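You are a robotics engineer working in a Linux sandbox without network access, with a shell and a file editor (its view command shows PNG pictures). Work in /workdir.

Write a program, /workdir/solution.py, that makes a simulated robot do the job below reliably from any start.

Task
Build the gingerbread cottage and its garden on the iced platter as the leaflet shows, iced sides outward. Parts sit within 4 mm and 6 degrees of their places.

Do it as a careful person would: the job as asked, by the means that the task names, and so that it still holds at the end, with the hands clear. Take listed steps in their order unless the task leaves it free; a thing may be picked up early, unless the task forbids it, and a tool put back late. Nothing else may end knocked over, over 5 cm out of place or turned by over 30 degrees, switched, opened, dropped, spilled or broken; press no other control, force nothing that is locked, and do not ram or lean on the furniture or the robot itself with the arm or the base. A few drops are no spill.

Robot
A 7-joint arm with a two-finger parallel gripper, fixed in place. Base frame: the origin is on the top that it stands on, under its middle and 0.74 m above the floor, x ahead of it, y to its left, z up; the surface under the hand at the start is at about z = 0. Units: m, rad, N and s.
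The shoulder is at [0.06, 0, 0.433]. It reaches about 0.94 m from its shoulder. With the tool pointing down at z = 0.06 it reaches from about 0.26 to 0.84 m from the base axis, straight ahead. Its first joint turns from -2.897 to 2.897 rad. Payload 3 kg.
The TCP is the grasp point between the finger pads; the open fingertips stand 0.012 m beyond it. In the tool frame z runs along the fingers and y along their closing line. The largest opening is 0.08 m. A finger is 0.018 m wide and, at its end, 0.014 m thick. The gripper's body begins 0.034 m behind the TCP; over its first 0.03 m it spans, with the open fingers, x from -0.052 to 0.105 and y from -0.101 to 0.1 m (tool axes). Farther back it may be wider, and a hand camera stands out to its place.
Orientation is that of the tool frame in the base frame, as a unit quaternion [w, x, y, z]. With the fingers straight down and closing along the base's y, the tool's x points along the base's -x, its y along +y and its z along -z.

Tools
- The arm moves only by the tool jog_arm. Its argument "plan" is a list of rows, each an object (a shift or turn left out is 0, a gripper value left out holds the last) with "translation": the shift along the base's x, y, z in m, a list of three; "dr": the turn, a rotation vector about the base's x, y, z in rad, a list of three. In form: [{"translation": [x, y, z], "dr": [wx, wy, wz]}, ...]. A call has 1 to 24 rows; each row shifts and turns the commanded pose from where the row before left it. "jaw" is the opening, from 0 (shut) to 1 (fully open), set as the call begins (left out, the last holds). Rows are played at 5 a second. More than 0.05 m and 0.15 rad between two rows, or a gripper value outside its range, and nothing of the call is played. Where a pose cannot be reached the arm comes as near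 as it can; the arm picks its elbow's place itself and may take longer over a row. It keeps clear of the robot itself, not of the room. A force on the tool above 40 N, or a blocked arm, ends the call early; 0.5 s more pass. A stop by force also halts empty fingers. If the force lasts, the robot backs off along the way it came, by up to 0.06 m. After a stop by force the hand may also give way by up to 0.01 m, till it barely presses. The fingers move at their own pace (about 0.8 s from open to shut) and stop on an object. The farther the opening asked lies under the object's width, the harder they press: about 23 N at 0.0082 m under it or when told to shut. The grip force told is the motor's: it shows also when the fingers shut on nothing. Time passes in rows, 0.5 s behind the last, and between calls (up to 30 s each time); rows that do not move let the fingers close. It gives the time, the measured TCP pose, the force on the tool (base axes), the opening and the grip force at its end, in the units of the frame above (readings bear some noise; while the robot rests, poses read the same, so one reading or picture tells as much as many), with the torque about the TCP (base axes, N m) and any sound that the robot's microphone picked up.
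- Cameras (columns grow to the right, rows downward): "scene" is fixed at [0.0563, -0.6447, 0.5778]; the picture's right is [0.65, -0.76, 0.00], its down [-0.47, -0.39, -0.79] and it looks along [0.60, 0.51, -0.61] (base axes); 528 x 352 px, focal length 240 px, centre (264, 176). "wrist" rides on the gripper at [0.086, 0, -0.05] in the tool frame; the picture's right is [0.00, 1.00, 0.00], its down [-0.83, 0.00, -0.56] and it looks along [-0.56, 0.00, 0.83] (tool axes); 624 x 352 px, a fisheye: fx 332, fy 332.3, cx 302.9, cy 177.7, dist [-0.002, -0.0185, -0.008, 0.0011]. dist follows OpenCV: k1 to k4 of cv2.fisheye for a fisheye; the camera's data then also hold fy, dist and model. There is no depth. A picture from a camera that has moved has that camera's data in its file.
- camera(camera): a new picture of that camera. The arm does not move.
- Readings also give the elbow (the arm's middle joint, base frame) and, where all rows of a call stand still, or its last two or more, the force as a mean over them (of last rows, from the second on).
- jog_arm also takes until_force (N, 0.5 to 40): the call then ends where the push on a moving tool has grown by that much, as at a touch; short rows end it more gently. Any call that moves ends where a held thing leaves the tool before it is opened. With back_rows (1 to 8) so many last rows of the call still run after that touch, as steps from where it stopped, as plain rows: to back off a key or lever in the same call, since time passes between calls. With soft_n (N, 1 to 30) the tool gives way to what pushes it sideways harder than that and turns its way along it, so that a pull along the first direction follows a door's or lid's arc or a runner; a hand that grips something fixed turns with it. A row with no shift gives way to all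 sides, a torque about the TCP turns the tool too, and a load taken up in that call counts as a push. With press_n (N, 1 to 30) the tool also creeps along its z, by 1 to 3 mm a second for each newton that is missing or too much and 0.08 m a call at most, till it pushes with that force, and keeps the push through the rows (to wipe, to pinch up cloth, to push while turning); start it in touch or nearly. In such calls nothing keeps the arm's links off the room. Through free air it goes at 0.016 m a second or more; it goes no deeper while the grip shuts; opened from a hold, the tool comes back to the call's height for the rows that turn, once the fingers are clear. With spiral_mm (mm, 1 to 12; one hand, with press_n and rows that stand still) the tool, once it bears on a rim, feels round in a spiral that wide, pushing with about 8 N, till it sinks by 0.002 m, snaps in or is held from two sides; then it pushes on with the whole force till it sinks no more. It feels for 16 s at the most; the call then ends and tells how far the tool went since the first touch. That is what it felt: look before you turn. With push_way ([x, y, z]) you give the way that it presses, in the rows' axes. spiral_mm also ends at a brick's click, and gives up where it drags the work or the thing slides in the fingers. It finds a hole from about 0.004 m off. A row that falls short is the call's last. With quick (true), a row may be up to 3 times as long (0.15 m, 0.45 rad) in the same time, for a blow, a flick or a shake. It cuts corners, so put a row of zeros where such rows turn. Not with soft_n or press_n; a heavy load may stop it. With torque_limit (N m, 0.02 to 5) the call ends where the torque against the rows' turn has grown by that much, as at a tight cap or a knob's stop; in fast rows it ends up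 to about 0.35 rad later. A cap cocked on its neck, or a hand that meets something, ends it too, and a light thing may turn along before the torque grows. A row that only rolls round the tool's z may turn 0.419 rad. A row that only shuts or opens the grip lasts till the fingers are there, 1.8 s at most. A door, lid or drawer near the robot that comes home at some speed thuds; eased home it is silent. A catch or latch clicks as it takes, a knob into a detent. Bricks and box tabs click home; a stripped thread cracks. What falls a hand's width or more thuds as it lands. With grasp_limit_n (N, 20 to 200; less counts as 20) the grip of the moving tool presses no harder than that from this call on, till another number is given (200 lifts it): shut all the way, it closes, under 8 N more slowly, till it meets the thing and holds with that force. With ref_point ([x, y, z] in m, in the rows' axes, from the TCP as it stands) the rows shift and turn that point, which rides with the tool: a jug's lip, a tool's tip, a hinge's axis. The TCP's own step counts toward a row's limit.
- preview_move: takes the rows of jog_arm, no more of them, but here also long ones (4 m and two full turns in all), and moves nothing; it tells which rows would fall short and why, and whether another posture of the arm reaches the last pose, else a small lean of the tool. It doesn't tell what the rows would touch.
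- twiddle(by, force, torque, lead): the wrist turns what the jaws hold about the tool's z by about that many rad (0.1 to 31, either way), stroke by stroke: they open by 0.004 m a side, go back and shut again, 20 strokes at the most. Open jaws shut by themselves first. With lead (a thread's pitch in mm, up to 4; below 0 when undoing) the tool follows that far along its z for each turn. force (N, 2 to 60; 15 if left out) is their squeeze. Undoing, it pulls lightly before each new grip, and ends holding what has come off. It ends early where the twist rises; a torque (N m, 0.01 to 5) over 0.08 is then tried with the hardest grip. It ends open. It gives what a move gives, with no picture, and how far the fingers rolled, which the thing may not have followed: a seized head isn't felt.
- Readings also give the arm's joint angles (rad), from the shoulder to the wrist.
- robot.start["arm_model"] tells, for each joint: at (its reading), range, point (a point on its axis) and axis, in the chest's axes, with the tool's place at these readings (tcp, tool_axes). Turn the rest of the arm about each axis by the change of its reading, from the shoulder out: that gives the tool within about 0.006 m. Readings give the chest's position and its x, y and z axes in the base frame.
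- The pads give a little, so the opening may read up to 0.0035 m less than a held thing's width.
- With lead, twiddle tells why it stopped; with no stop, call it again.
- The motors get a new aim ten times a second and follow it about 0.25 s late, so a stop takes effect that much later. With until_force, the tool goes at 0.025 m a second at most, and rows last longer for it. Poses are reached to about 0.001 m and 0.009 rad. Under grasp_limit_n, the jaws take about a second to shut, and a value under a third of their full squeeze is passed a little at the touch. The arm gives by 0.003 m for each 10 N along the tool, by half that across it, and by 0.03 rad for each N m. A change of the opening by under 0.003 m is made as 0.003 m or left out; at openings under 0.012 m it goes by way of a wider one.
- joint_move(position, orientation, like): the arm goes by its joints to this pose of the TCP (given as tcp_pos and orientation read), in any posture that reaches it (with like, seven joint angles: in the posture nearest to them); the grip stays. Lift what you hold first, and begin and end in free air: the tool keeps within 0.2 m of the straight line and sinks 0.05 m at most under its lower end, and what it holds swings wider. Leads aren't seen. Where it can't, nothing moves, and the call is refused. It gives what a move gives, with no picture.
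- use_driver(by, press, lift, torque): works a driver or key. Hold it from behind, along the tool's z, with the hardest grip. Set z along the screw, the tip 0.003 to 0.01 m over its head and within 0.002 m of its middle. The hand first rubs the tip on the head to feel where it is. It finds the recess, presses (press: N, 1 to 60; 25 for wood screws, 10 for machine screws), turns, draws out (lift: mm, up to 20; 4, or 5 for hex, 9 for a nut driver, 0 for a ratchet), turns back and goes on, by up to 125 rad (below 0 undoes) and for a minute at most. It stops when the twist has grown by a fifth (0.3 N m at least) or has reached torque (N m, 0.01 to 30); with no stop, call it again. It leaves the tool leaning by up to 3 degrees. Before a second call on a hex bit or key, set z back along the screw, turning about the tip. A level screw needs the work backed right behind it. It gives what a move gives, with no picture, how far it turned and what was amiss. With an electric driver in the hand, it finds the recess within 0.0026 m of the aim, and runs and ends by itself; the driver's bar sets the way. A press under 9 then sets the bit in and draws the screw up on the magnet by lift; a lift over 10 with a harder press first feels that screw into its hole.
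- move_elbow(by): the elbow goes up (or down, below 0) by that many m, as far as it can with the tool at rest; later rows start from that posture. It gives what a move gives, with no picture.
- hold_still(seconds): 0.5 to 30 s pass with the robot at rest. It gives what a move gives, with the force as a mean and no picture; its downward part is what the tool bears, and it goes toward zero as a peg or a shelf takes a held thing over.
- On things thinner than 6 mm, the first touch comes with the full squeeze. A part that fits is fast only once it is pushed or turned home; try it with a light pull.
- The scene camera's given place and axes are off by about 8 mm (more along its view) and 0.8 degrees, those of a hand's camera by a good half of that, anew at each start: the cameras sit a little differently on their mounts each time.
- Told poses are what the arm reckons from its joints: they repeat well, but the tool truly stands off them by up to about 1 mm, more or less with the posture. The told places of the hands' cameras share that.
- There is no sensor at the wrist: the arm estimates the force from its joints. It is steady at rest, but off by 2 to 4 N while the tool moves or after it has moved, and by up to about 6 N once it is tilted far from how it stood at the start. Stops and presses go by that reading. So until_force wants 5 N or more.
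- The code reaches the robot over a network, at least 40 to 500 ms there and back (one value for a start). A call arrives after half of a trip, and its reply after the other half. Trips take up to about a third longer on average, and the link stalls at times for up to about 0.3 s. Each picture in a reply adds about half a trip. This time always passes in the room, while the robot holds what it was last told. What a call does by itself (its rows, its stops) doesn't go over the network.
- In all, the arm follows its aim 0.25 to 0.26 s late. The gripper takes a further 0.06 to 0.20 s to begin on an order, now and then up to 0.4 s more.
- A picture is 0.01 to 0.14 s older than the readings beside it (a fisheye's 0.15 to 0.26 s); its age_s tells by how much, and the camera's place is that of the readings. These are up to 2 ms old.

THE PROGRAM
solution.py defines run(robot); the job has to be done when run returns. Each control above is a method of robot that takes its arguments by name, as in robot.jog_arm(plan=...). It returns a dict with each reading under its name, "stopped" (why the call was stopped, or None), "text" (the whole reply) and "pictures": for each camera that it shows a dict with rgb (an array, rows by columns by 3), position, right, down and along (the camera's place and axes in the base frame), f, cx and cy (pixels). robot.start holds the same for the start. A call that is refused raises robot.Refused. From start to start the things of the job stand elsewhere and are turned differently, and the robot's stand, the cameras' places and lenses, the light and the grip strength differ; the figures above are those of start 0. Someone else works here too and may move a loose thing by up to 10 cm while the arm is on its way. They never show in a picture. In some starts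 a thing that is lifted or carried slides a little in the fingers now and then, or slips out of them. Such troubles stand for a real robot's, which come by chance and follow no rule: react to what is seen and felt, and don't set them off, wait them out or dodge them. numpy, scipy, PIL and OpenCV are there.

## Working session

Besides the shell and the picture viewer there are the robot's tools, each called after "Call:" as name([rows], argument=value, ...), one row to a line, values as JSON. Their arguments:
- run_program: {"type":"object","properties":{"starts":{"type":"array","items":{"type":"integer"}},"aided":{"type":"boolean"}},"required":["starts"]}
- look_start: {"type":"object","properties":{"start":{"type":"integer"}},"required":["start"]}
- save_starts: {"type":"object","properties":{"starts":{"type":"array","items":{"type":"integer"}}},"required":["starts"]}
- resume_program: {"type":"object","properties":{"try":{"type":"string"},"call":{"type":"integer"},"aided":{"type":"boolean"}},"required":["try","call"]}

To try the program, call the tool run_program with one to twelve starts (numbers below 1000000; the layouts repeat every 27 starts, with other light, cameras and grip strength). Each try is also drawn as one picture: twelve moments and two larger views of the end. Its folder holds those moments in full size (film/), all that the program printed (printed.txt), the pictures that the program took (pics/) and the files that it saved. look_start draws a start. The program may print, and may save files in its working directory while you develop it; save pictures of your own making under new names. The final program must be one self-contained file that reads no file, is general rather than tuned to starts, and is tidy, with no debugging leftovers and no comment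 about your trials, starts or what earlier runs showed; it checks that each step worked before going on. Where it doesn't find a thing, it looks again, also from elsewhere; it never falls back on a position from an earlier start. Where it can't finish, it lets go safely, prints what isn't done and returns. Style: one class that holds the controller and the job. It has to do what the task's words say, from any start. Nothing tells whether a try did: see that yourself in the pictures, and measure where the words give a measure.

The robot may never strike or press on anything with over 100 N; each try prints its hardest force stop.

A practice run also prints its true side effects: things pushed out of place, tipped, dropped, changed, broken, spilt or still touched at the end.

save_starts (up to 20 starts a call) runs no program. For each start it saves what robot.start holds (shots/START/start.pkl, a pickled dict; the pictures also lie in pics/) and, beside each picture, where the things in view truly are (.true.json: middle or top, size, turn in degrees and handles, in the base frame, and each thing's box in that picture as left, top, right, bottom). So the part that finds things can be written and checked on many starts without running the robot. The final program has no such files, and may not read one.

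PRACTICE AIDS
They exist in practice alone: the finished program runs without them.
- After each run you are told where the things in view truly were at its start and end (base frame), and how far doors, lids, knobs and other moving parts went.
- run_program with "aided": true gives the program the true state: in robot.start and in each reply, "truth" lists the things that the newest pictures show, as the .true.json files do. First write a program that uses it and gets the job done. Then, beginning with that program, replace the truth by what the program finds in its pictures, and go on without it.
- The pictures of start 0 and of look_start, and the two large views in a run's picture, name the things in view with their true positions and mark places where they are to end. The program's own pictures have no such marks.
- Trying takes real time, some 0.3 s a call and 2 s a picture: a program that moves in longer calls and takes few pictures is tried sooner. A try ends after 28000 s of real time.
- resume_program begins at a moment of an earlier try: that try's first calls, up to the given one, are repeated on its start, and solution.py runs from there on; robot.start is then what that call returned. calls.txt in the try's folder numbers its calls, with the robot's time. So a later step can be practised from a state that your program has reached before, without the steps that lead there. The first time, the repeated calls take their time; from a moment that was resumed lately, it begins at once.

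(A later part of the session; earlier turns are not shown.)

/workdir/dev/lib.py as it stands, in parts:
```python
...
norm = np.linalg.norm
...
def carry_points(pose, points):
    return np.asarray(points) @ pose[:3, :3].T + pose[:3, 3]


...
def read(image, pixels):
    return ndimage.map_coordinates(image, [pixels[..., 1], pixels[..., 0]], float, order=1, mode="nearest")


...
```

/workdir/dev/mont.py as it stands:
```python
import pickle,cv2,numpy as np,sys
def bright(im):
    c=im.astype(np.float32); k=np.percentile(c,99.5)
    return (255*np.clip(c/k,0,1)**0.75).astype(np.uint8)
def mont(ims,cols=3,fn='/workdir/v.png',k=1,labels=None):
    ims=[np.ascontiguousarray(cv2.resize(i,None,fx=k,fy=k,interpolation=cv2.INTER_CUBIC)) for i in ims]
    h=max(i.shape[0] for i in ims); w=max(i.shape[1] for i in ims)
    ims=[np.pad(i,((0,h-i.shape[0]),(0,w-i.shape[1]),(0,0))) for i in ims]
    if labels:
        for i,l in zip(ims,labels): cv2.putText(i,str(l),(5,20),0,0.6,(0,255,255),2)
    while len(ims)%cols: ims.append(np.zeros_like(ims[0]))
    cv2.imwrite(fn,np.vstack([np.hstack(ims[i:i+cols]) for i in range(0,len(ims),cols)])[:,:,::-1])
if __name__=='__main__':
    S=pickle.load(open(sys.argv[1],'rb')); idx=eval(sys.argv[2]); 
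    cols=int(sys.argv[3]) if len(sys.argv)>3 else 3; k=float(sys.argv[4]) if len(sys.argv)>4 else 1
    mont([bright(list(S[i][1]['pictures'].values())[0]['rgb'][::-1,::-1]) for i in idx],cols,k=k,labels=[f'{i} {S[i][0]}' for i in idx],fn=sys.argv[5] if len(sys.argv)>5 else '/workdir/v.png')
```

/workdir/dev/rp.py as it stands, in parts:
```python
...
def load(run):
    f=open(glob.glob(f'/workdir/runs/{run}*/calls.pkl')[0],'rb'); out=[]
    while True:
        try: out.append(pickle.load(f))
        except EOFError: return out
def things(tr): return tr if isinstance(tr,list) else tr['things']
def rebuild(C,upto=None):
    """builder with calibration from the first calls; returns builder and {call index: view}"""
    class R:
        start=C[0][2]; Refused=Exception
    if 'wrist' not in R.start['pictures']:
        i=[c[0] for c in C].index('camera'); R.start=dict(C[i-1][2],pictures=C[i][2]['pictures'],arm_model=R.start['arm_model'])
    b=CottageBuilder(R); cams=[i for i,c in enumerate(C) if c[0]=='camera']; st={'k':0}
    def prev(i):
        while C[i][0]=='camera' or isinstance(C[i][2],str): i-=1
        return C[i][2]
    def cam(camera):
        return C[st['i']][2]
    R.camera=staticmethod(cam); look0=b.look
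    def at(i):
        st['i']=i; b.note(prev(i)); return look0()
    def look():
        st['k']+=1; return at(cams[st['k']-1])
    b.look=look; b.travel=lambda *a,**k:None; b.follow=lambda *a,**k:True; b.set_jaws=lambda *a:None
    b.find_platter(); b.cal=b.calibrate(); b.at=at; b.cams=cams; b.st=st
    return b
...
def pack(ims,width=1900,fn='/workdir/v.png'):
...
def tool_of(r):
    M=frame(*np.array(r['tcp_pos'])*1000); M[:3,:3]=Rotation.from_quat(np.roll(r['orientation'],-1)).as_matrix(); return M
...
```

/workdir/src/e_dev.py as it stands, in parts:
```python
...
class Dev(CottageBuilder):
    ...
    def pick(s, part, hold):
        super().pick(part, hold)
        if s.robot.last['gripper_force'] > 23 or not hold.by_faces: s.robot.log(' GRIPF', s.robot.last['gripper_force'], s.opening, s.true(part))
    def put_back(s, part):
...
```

```bash
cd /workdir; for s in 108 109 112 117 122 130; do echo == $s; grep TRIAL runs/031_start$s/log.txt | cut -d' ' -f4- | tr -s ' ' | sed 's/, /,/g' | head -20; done
```

```text
== 108
40 0.0 8.3 1.5 [-0.6 0.4 0.3] 7.0 7.9 (1,1,0) (0,1,1) (0,1,0) (0,1,0)
55 -1.0 10.0 1.0 [ 0.7 -0.1 0.3] 7.0 10.1 (1,2,1) (0,2,0) (1,1,0) (1,1,0)
70 -1.0 10.0 0.0 [ 0. -0.4 -0.5] 7.0 9.9 (0,1,0) (0,1,0) (0,1,0) (0,1,0)
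82 1.0 10.0 0.0 [-0.6 -0.3 1.4] 7.0 9.9 (0,1,0) (10,1,5) (10,1,5) (10,1,5)
118 0.0 8.3 0.0 [ 0.6 -0.1 0.5] 7.0 7.9 (0,2,0) (0,2,1) (0,2,1) (0,2,1)
130 0.0 10.0 0.0 [ 0.1 -0.5 -0.6] 6.8 9.9 (1,1,0) (10,1,-5) (10,1,-5) (10,1,-5)
166 0.0 8.3 1.0 [ 0. 0. -0.2] 7.0 7.9 (1,1,0) (0,1,0) (0,1,0) (0,1,0)
181 1.0 8.3 1.0 [0. 0.5 0.6] 6.8 7.9 (0,1,1) (10,1,-5) (10,1,-5) (10,1,-5)
220 0.0 10.0 1.5 [ 0.8 -0.2 -0.1] 7.0 9.9 (1,2,0) (0,2,0) (2,1,-1) (10,-3,-1)
259 0.0 8.3 1.5 [ 0.1 -0.3 0.1] 6.8 7.9 (0,2,0) (10,1,5) (10,1,5) (10,1,5)
298 1.0 10.0 1.0 [0.1 0.1 1.6] 6.8 9.7 (5,1,-2) (10,1,-5) (10,1,-5) (10,1,-5)
339 -1.0 9.0 1.5 [ 0.1 -0.2 -0.3] 6.8 9.7 (1,1,0) (10,1,5) (10,1,4) (10,1,5)
378 1.0 10.0 1.5 [-0.5 0.2 1. ] 6.8 9.7 (2,1,-1) (10,2,-5) (10,1,-5) (10,1,-5)
419 -1.0 8.3 1.5 [ 0.1 0.3 -0.1] 6.8 7.7 (1,1,0) (10,1,5) (10,1,5) (10,1,5)
458 1.0 8.3 0.0 [ 0.4 -0.4 2.9] 6.7 9.2 (2,2,0) (10,1,-5) (10,1,-5) (10,1,-5)
494 0.0 8.3 1.0 [ 0.1 -0.5 0. ] 6.8 7.7 (0,2,0) (10,1,-5) (10,1,-5) (10,1,-5)
533 -1.0 9.0 1.0 [ 0. 0.3 -0.5] 6.7 9.4 (2,2,1) (10,1,5) (10,1,5) (10,1,5)
== 109
40 0.0 10.0 1.5 [0.3 0.1 1.3] 5.5 9.1 (0,-1,-1) (2,-2,-1) (10,-2,5) (10,-2,5)
79 0.0 9.0 1.0 [ 0.1 -0.4 0.4] 5.0 10.1 (3,-1,-1) (11,-2,-5) (11,-2,-5) (11,-2,-5)
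118 0.0 9.0 0.0 [-0.5 0. 0.5] 5.0 10.1 (1,-2,1) (2,-3,1) (2,-3,1) (10,-7,1)
156 0.0 8.3 1.5 [-0.1 -0.1 0. ] 5.0 7.9 (1,-2,-1) (2,-2,1) (11,-2,-5) (11,-2,-5)
195 0.0 10.0 1.5 [0.4 0.4 0.5] 4.3 10.3 (1,-1,-1) (11,0,-5) (11,0,-6) (11,0,-6)
234 1.0 9.0 1.5 [ 0.3 -0.2 1. ] 4.3 8.6 (0,0,0) (0,0,0) (0,0,0) (0,0,0)
249 1.0 10.0 1.5 [0.7 0. 1.1] 4.1 10.1 (0,0,-1) (11,1,4) (12,1,5) (12,1,5)
288 0.0 10.0 1.5 [-0.5 -0.4 0.8] 4.1 10.1 (3,0,-1) (12,0,-6) (12,0,-6) (12,0,-6)
327 1.0 10.0 1.0 [-0.1 -0.3 1. ] 4.1 10.1 (3,1,-1) (12,1,4) (12,1,4) (12,1,4)
366 1.0 10.0 0.0 [-1.4 -0.3 0.9] 4.1 10.1 (2,-1,-2) (11,-1,-6) (11,-1,-6) (11,-1,-6)
402 -1.0 9.0 1.5 [0.1 0. 0.5] 4.1 8.4 (0,1,-1) (2,0,-1) (12,2,4) (12,2,4)
444 1.0 9.0 0.0 [ 0.2 -0.2 1.4] 4.1 8.4 (2,1,-2) (12,1,-7) (12,1,-7) (12,1,-7)
480 1.0 10.0 1.5 [0.1 0. 0.8] 4.1 10.1 (1,2,0) (3,0,-1) (12,2,4) (12,2,4)
519 1.0 9.0 1.5 [-0.3 -0.3 1. ] 4.1 8.4 (3,1,-2) (12,2,-7) (12,2,-7) (12,2,-7)
== 112
38 1.0 9.0 1.0 [-0.1 -0.4 1.1] 7.0 8.2 (0,1,0) (0,1,0) (0,1,0) (0,1,0)
53 -1.0 8.3 1.5 [0. 0.4 0.8] 7.0 8.2 (0,1,1) (10,1,-4) (10,1,-4) (10,1,-4)
92 0.0 9.0 1.5 [-0.6 0.3 0.2] 7.0 8.2 (4,1,2) (10,1,5) (10,1,5) (10,1,5)
131 -1.0 10.0 1.5 [-0.3 0.1 -0.1] 7.0 10.0 (1,1,1) (1,1,1) (1,1,1) (1,1,1)
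146 -1.0 9.0 1.0 [ 0.2 0. -0.3] 7.0 8.0 (1,1,2) (0,1,1) (0,1,1) (9,-4,0)
185 -1.0 9.0 1.0 [0.3 0.4 0.8] 7.0 8.0 (0,2,0) (10,1,5) (10,1,5) (10,1,5)
224 -1.0 10.0 1.0 [0.2 0.5 0.2] 7.0 10.0 (1,2,0) (10,1,5) (10,1,5) (10,1,5)
263 1.0 8.3 0.0 [-0.2 0. 0.8] 7.0 8.0 (1,1,0) (10,1,5) (10,1,5) (10,1,5)
299 1.0 8.3 0.0 [-0.2 0. 1. ] 7.0 8.0 (1,2,-1) (10,1,5) (10,1,5) (10,1,5)
335 1.0 9.0 1.0 [-0.5 -0.3 0.9] 7.0 10.0 (2,1,0) (10,2,-4) (10,2,-4) (10,2,-4)
374 -1.0 8.3 0.0 [0. 0.1 0. ] 7.0 8.0 (4,2,2) (10,1,5) (10,1,5) (10,1,5)
410 0.0 9.0 1.0 [0.9 0. 3.6] 6.4 9.0 (2,3,1) (0,2,2) (0,2,2) (0,2,2)
449 -1.0 10.0 1.0 [0.9 0.4 3.7] 6.4 10.4 (1,3,1) (0,2,0) (0,2,0) (0,2,0)
464 1.0 8.3 0.0 [-0.1 0. 1.3] 7.0 8.0 (0,2,0) (10,1,5) (10,1,5) (10,1,5)
500 0.0 10.0 1.0 [0.4 0.3 0.3] 7.0 10.0 (1,2,0) (10,2,-4) (10,2,-4) (10,2,-4)
539 1.0 8.3 1.0 [-0.1 -0.1 0.4] 7.0 8.0 (0,2,0) (10,2,-4) (10,2,-4) (10,2,-4)
== 117
37 -1.0 8.3 1.0 [0.9 0.8 0.9] 6.4 8.8 (0,0,0) (10,0,-5) (10,0,-5) (10,0,-5)
76 0.0 8.3 0.0 [ 0.3 0.3 -0.4] 6.0 8.0 (1,0,1) (11,0,-5) (11,0,-5) (11,0,-5)
112 1.0 9.0 1.5 [0. 0.6 1.4] 5.9 9.8 (2,0,1) (10,0,-5) (11,0,-5) (11,0,-5)
151 0.0 9.0 0.0 [0.6 0.1 0.4] 5.8 9.7 (0,0,0) (2,0,0) (2,0,0) (9,-5,-1)
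187 1.0 8.3 0.0 [-0.4 0.1 1.6] 5.8 7.4 (1,0,0) (11,0,-5) (11,0,-5) (11,0,-5)
223 0.0 9.0 1.5 [ 0.2 0.1 -0.7] 5.8 9.4 (0,0,1) (2,0,0) (2,-1,1) (11,-5,2)
262 1.0 9.0 0.0 [-0.3 -0.1 0.5] 5.8 9.4 (1,0,-1) (10,-1,-5) (10,-1,-5) (10,-1,-5)
298 -1.0 9.0 1.0 [ 0.7 -0.2 -0.2] 5.8 9.4 (1,0,1) (11,0,-5) (11,0,-5) (11,0,-5)
337 0.0 10.0 1.0 [ 0.5 -0.1 0.2] 5.8 9.4 (1,0,0) (0,1,1) (10,-1,-5) (10,-1,-5)
376 -1.0 10.0 1.0 [ 0.1 -0.1 -0.4] 5.8 9.4 (1,0,1) (11,0,-5) (11,0,-5) (11,0,-5)
415 1.0 10.0 1.0 [-0.2 -0.7 1.5] 5.8 9.4 (2,0,1) (11,0,5) (11,0,5) (11,0,5)
454 1.0 8.3 1.5 [-0.2 -0.4 -0.1] 5.8 7.4 (2,0,1) (11,0,-4) (11,0,-4) (11,0,-4)
493 1.0 9.0 1.5 [ 0.3 -0.4 0.8] 5.8 9.4 (4,0,2) (10,0,5) (10,0,5) (10,0,5)
532 1.0 10.0 1.5 [0.1 0.2 0.6] 5.8 9.4 (3,0,0) (11,0,-4) (11,-1,-4) (11,-1,-4)
571 0.0 9.0 1.0 [-0.2 0.1 -0.4] 5.8 9.4 (2,0,2) (2,-1,2) (2,-1,2) (2,-1,2)
== 122
41 -1.0 8.3 0.0 [0.2 0.6 0.3] 6.5 9.0 (0,-1,1) (0,-1,0) (0,-1,0) (0,-1,0)
53 0.0 9.0 1.5 [ 0. -0.6 -0.4] 6.3 8.4 (0,-1,-1) (0,-1,-1) (10,-1,-5) (10,-1,-5)
92 0.0 9.0 1.0 [-0.1 -0.3 0. ] 6.1 8.2 (1,0,0) (0,-1,-1) (0,-1,-1) (0,-1,-1)
107 1.0 10.0 1.0 [0.1 0. 0.7] 5.9 9.7 (0,-1,-1) (10,0,-5) (10,-1,-5) (10,-1,-5)
146 0.0 10.0 1.5 [ 0.2 -0.1 0.1] 5.9 9.9 (1,0,0) (10,0,5) (11,-1,5) (11,-1,5)
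185 0.0 9.0 0.0 [0.9 0.5 0.1] 5.9 9.9 (1,0,0) (0,0,1) (0,0,1) (0,0,1)
197 1.0 8.3 0.0 [ 0.1 -0.4 1. ] 5.9 7.8 (0,0,1) (0,0,1) (0,0,1) (0,0,1)
209 -1.0 9.0 0.0 [ 0.2 0.2 -0.2] 5.9 9.7 (0,0,0) (1,-1,-1) (1,-1,-1) (1,-1,-1)
221 -1.0 9.0 0.0 [ 0.4 0.1 -0.3] 5.9 9.7 (1,0,-1) (3,-1,-2) (3,-1,-2) (12,-5,-3)
257 0.0 10.0 1.5 [-0.1 0.6 0.2] 5.9 9.7 (0,0,0) (11,-1,-5) (11,-1,-5) (11,-1,-5)
296 0.0 9.0 1.0 [ 0.1 -0.1 0. ] 5.9 9.7 (5,0,3) (11,-1,5) (11,-1,5) (11,-1,5)
335 1.0 10.0 1.5 [0.4 0.2 1. ] 5.9 9.7 (3,0,-1) (10,0,-5) (11,-1,-5) (11,-1,-5)
374 -1.0 10.0 1.5 [ 0.2 0. -0.7] 5.9 9.7 (0,0,1) (0,0,0) (0,0,0) (0,0,0)
389 0.0 9.0 1.0 [-0.4 -0.4 0.2] 5.9 9.7 (0,0,0) (2,1,0) (11,0,-5) (11,0,-5)
428 1.0 10.0 0.0 [-0.6 -0.4 1.2] 5.9 9.7 (2,0,0) (11,0,5) (11,0,5) (11,0,5)
464 -1.0 8.3 0.0 [0.4 0.5 0.1] 5.9 7.6 (0,1,0) (0,1,0) (0,1,0) (0,1,0)
476 1.0 9.0 1.5 [-0.4 0. 0.5] 5.9 9.7 (0,0,1) (2,-1,0) (11,0,-5) (11,0,-5)
515 1.0 9.0 1.0 [-0.2 0.6 1.2] 5.7 9.5 (1,0,0) (0,0,0) (0,0,0) (0,0,0)
== 130
37 0.0 9.0 1.0 [ 0. -0.5 0.1] 6.7 9.2 (1,0,1) (0,0,0) (2,0,2) (10,0,6)
76 1.0 9.0 1.5 [0.1 0.1 1. ] 6.7 9.4 (0,0,1) (0,0,1) (10,0,-4) (10,0,-4)
115 -1.0 8.3 1.5 [ 0.4 -0.1 -0.3] 6.2 8.3 (1,0,1) (11,0,6) (11,0,6) (11,0,6)
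154 -1.0 9.0 1.5 [ 0. 0.7 -0.3] 5.9 9.8 (1,0,1) (0,0,2) (1,-1,2) (1,-1,2)
193 1.0 9.0 0.0 [-0.1 0.4 1.4] 5.9 9.8 (2,0,1) (2,-1,1) (2,-1,1) (9,-5,1)
229 0.0 9.0 1.5 [ 0.2 -0.2 0.5] 5.9 9.8 (1,0,1) (11,0,-4) (11,0,-4) (11,0,-4)
268 0.0 10.0 1.0 [0.2 0.3 0.1] 5.9 9.8 (0,0,1) (11,0,6) (11,0,6) (11,0,6)
307 -1.0 8.3 1.0 [-0.3 0.1 -0.2] 5.7 9.7 (1,0,1) (10,-1,-4) (11,0,-4) (11,0,-4)
346 0.0 8.3 1.5 [0.4 0.4 0.5] 5.7 7.3 (3,1,2) (11,1,6) (11,1,6) (11,1,6)
385 1.0 8.3 1.0 [ 0.2 -0.4 0.6] 5.7 8.5 (5,1,-1) (11,1,-4) (11,1,-4) (11,1,-4)
424 0.0 8.3 0.0 [ 0.3 -0.3 0.6] 5.7 7.7 (3,2,2) (11,1,6) (11,1,6) (11,1,6)
460 -1.0 8.3 1.0 [ 0.1 -0.1 -0.3] 5.7 7.3 (4,1,0) (11,1,-4) (11,1,-4) (11,1,-4)
499 0.0 9.0 1.0 [-0.4 -0.3 -0.3] 5.7 9.2 (2,2,2) (11,2,6) (11,2,6) (11,2,6)
538 1.0 9.0 1.0 [-0.3 0.3 1.1] 5.7 9.2 (1,2,1) (11,1,-4) (11,2,-4) (11,2,-4)
```

```bash
cd /workdir/dev; cat > t44.py <<'E'
exec(open('rp.py').read())
ims=[]
for run,idx in (('031_start109',(41,44,235,238,245)),('031_start108',(41,44,71,74,77))):
    C=load(run)
    for i in idx:
        while C[i][0]!='camera': i+=1
        im=bright(C[i][2]['pictures']['wrist']['rgb']); im=cv2.resize(im[60:330,243:363],None,fx=3,fy=3,interpolation=cv2.INTER_CUBIC)[::-1,::-1].copy()
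        cv2.putText(im,f'{run[-3:]} {i}',(5,20),0,.7,(255,255,0),2); ims.append(im)
pack(ims,1830)
C=load('031_start109')
for i,(n,k,r) in enumerate(C[:330]):
    if k.get('jaw',1)==0: print(i,round(r['opening']*1000,1),r['gripper_force'],'|',round(C[i+1][2]['opening']*1000,1),C[i+1][2]['gripper_force'],[t['size'] for t in things(r['truth']) if 'yellow' in t['name']])
print(C[32][2]['text'][:1200])
E
OMP_NUM_THREADS=1 python3 t44.py
```

```text
33 5.5 18.5 | 5.5 18.5 [[0.026, 0.008, 0.068]]
73 5.0 18.2 | 5.0 18.2 [[0.026, 0.008, 0.068]]
112 5.0 18.0 | 5.0 18.1 [[0.026, 0.008, 0.068]]
150 5.0 17.6 | 5.0 17.9 [[0.026, 0.008, 0.068]]
189 4.3 17.7 | 4.3 17.2 [[0.026, 0.008, 0.068]]
228 4.3 19.2 | 4.3 19.0 [[0.026, 0.008, 0.068]]
247 4.1 18.5 | 4.1 18.4 [[0.026, 0.008, 0.068]]
282 4.1 19.0 | 4.1 18.1 [[0.026, 0.008, 0.068]]
321 4.1 18.8 | 4.1 18.4 [[0.026, 0.008, 0.068]]
t: 57.1
tcp_pos: [0.4189, 0.6961, 0.071]
orientation: [0.005, 0.708, 0.707, 0.001]
wrist_force: [0.5, -1.9, 1.9]
wrist_torque: [0.17, 0.28, -0.08]
opening: 0.024
gripper_force: 0.0
joint angles: [0.855, 1.466, 0.593, 0.714, -0.688, 1.094, -3.426]
elbow: [0.236, 0.2729, 0.398]
joints allow a turn about the tool's z of: [5.76, -0.175]
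chest position: [-0.0, 0.0, 0.4329]
chest axes: [[1.0, 0.0, 0.0], [0.0, 1.0, 0.0], [0.0, 0.0, 1.0]]
```

View /workdir/v.png

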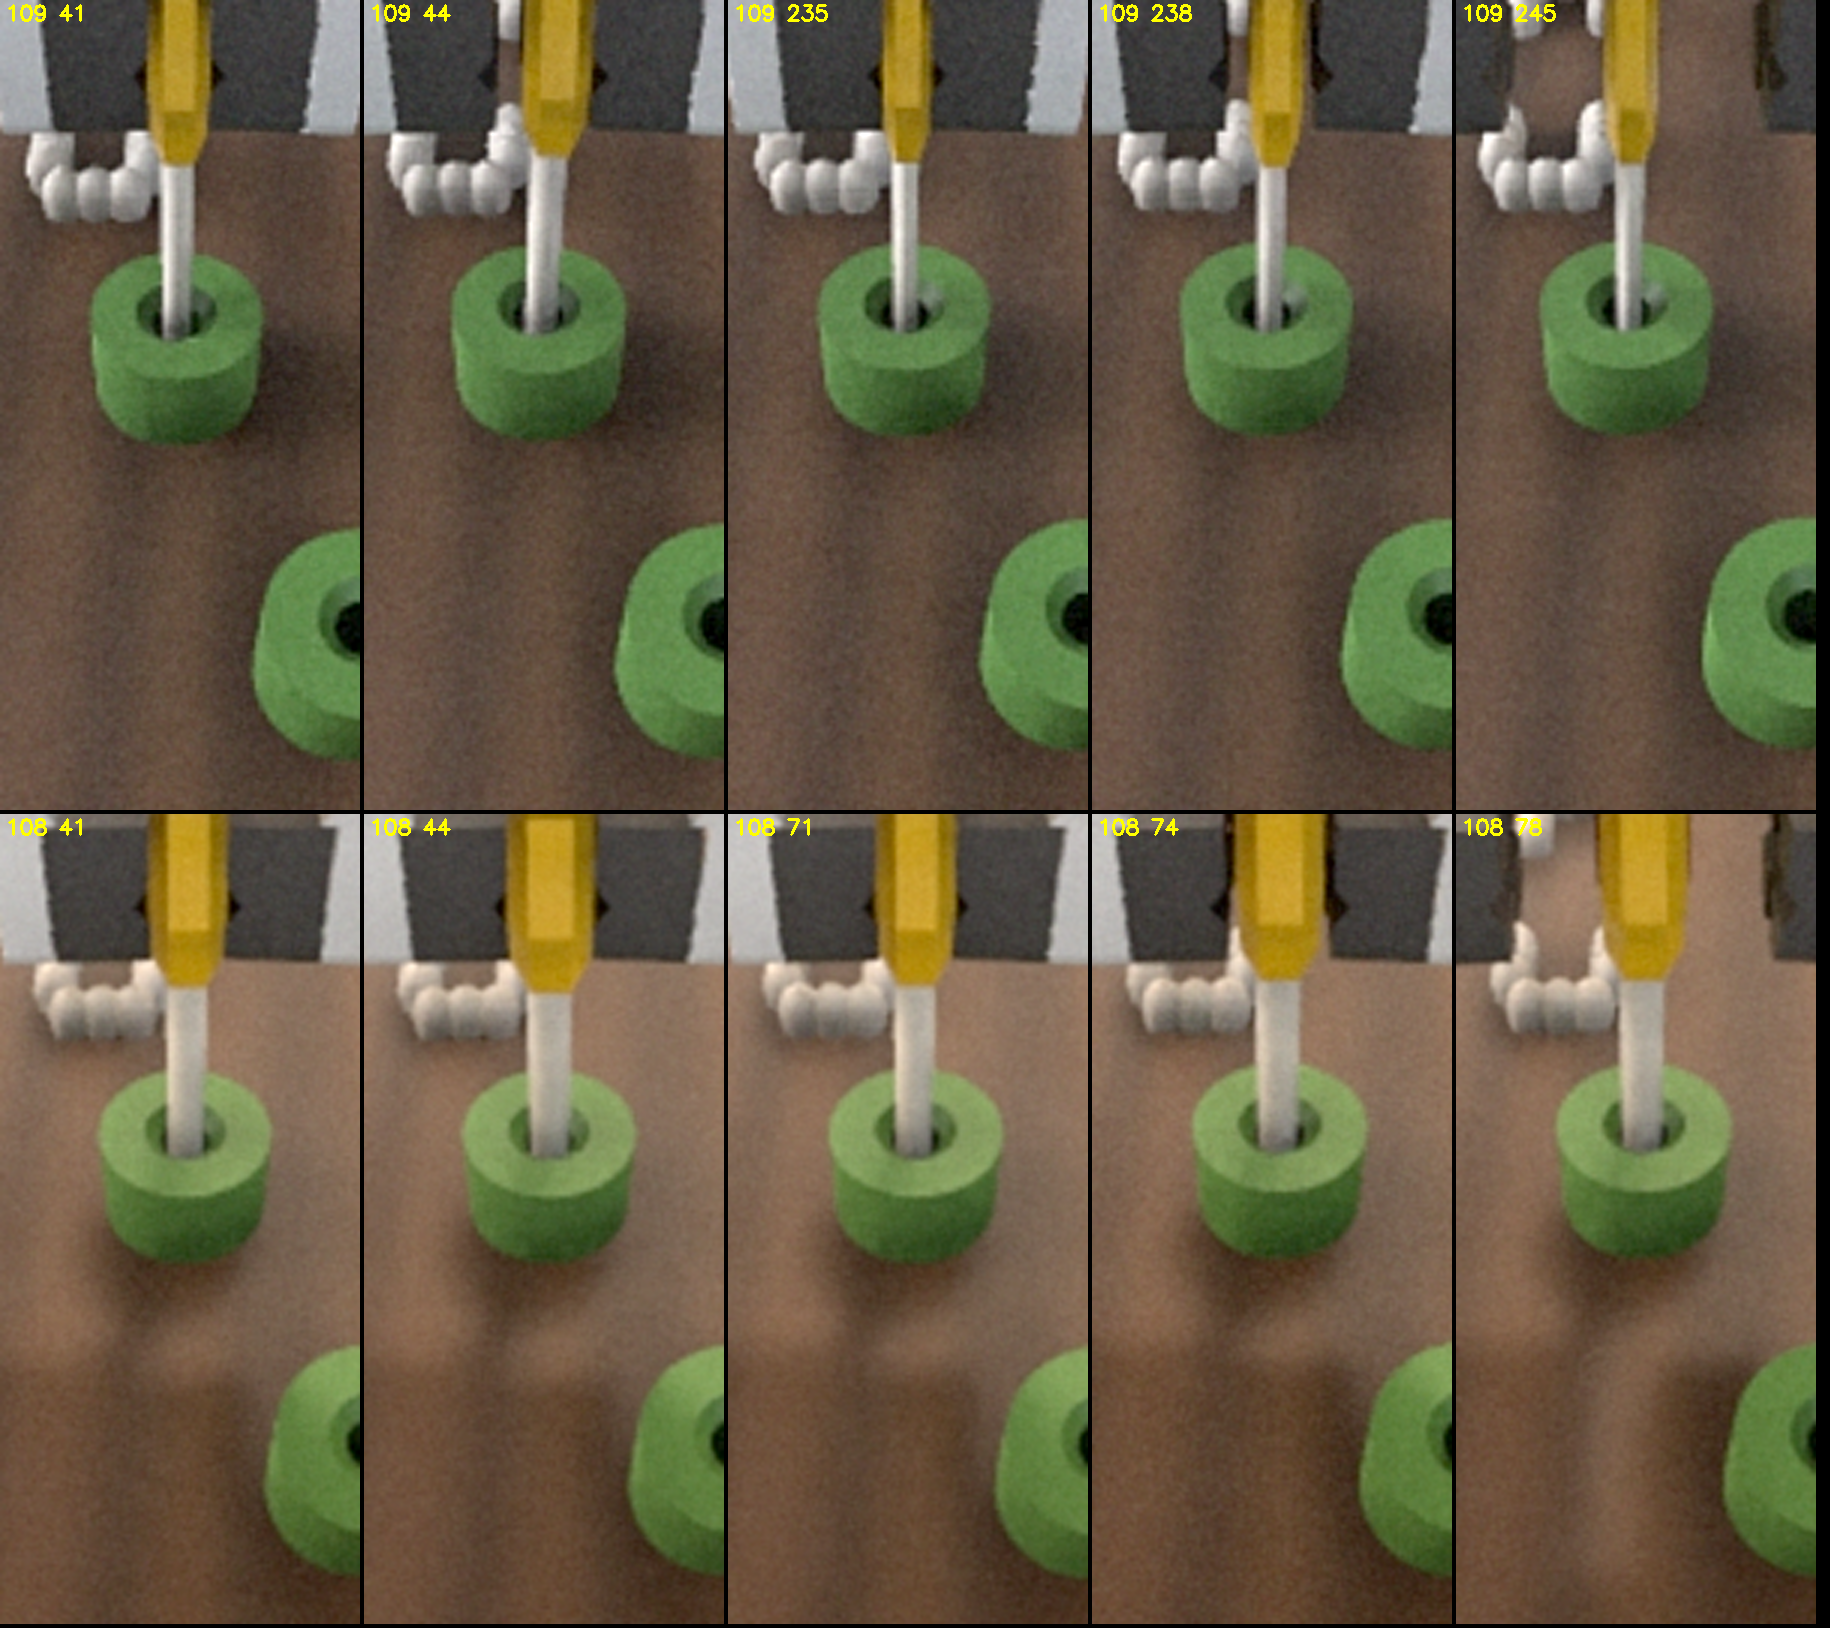

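```bash
cd /workdir/dev; ls ../runs/022_start10; cat > t45.py <<'E'
exec(open('rp.py').read())
for run in sys.argv[1:]:
    C=load(run); o=[]
    for i,(n,k,r) in enumerate(C):
        if 'grasp_limit_n' in k and not isinstance(r,str) and i+2<len(C) and 'opening' in C[i+1][2]:
            ts=[t for t in things(r['truth']) if 'platter' not in t['name'] and 'board' not in t['name'] and 'leaflet' not in t['name']]
            t=min(ts,key=lambda t:norm(np.array(t['centre'])*1000-carry_points(tool_of(r),[0,0,20])))
            nm=t['name'].split()[-1][:4]
            o.append(f"{nm} {r['opening']*1000:.1f}/{r['gripper_force']:.0f}>{C[i+1][2]['opening']*1000:.1f}/{C[i+1][2]['gripper_force']:.0f}")
    shut=[r['gripper_force'] for n,k,r in C if not isinstance(r,str) and r.get('opening',1)<0.0005 and r['gripper_force']>3]
    print(run[-3:],'full',np.median(shut) if shut else '?',' '.join(o[:15]))
E
OMP_NUM_THREADS=1 python3 t45.py 030_start109 030_start117 030_start130 030_start115 030_start122 030_start120 030_start119
```

```text
calls.pkl
calls.txt
film
film.png
log.txt
pics
printed.txt
solution.py
109 full 3.5 gabl 6.7/28>6.7/27 gabl 6.7/29>6.7/28 wall 6.2/26>6.2/25 wall 6.0/19>6.0/19 wall 6.0/19>6.0/18 wall 5.5/18>0.0/29 wall 5.5/19>5.5/19 roof 7.0/28>7.0/28 roof 6.7/27>6.7/27 stic 10.8/18>10.8/19 tree 7.2/29>7.2/28 tree 7.2/29>7.2/28 fenc 6.5/26>6.5/26 fenc 6.7/26>6.5/25 loll 5.3/17>5.3/18
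117 full 12.4 gabl 7.3/19>7.2/19 gabl 7.4/19>7.4/19 gabl 7.0/20>7.0/20 wall 7.2/19>7.2/18 wall 7.2/19>7.2/19 roof 7.4/19>7.4/19 roof 6.8/20>6.7/20 stic 10.9/20>10.9/20 tree 7.4/19>7.4/19 tree 7.4/20>7.4/19 fenc 7.4/18>7.4/20 fenc 7.0/20>7.0/21 loll 6.2/21>6.0/21 loll 21.0/16>20.9/17 loll 5.9/22>5.9/22
130 full 26.3 gabl 7.3/25>7.3/26 gabl 7.6/21>7.6/22 wall 6.9/26>6.9/26 wall 7.1/25>7.1/24 roof 7.1/22>7.1/21 roof 7.3/22>7.3/23 stic 10.9/18>10.9/17 tree 7.3/25>7.3/25 tree 6.9/26>6.9/26 fenc 6.7/24>6.7/24 fenc 6.4/22>6.4/22 loll 6.7/25>6.7/24 loll 22.7/18>22.7/18 loll 6.7/23>6.7/23 loll 6.4/23>6.4/23
115 full 24.9 gabl 7.1/24>7.1/25 gabl 7.1/20>7.1/20 wall 6.9/22>6.9/23 wall 7.3/23>7.3/23 roof 7.3/26>7.3/26 roof 7.1/20>7.1/19 stic 10.7/20>10.7/19 tree 7.3/24>7.3/23 tree 7.6/21>7.6/21 fenc 7.1/19>7.1/18 fenc 6.9/24>6.9/24 loll 6.7/22>6.7/22 loll 6.5/23>6.5/23 loll 6.3/20>6.3/20
122 full 20.0 gabl 6.9/20>6.9/20 gabl 7.1/21>7.1/20 wall 7.6/21>7.6/21 wall 7.6/22>7.6/22 roof 7.3/21>7.3/21 roof 7.6/22>7.6/21 stic 10.9/17>10.9/17 tree 7.6/21>7.6/22 tree 7.6/21>7.6/21 fenc 7.1/20>7.1/20 fenc 6.7/21>6.7/20 loll 6.5/20>6.5/19 loll 22.3/16>22.3/15 loll 21.8/16>21.8/16 loll 6.3/23>6.3/22
120 full ? gabl 6.1/28>6.1/28 gabl 7.0/25>7.0/25 wall 6.6/28>6.6/27 wall 6.3/27>6.3/28 roof 6.8/27>6.8/27 roof 7.0/29>7.0/29 stic 10.9/18>10.9/19 tree 6.0/26>6.0/26 tree 6.6/25>6.6/25 fenc 7.0/24>7.0/24 fenc 6.6/28>6.6/27 loll 6.0/19>6.0/19 loll 6.1/28>6.1/28
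119 full 28.75 gabl 6.7/30>6.7/30 gabl 6.7/32>6.7/32 wall 7.3/20>7.3/19 wall 6.2/32>6.2/32 roof 7.0/34>7.0/34 roof 7.0/33>7.0/32 stic 10.9/20>10.9/20 tree 6.2/32>6.2/32 tree 7.0/34>7.0/34 fenc 6.7/31>6.7/31 fenc 7.6/20>7.6/21 stic 10.9/21>10.9/22
```

```bash
cd /workdir/dev; cat > t46.py <<'E'
exec(open('rp.py').read())
for run in sys.argv[1:]:
    C=load(run); o=[]
    for i,(n,k,r) in enumerate(C):
        if 'grasp_limit_n' in k and not isinstance(r,str) and i+3<len(C) and 'opening' in C[i+1][2]:
            nx=[c[2] for c in C[i+1:i+4] if not isinstance(c[2],str) and 'opening' in c[2]]
            o.append(f"{k['jaw']*80:.1f}:{r['opening']*1000:.1f}/{r['gripper_force']:.0f}>{nx[-1]['opening']*1000:.1f}/{nx[-1]['gripper_force']:.0f}")
    print(run[-7:],' '.join(o[:17]))
E
OMP_NUM_THREADS=1 python3 t46.py 022_start0 022_start10 022_start11 022_start14 022_start2 022_start22 022_start23 022_start4 022_start9; grep -h -i 'broken' ../runs/*/*.txt | cut -c1-150 | head
```

```text
_start0 6.2:7.4/17>7.4/17
start10 5.5:7.5/6>7.2/5 6.2:7.5/4>7.5/5
start11 6.2:7.3/3>5.3/35
start14 6.2:6.3/24>6.7/0 6.2:6.3/25>5.7/30
_start2 6.2:6.0/23>6.0/23
start22 5.5:7.4/18>7.4/18
start23 6.2:6.0/23>6.0/23
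_start4 6.2:7.2/18>7.2/18
_start9 5.5:7.0/14>7.0/14
```

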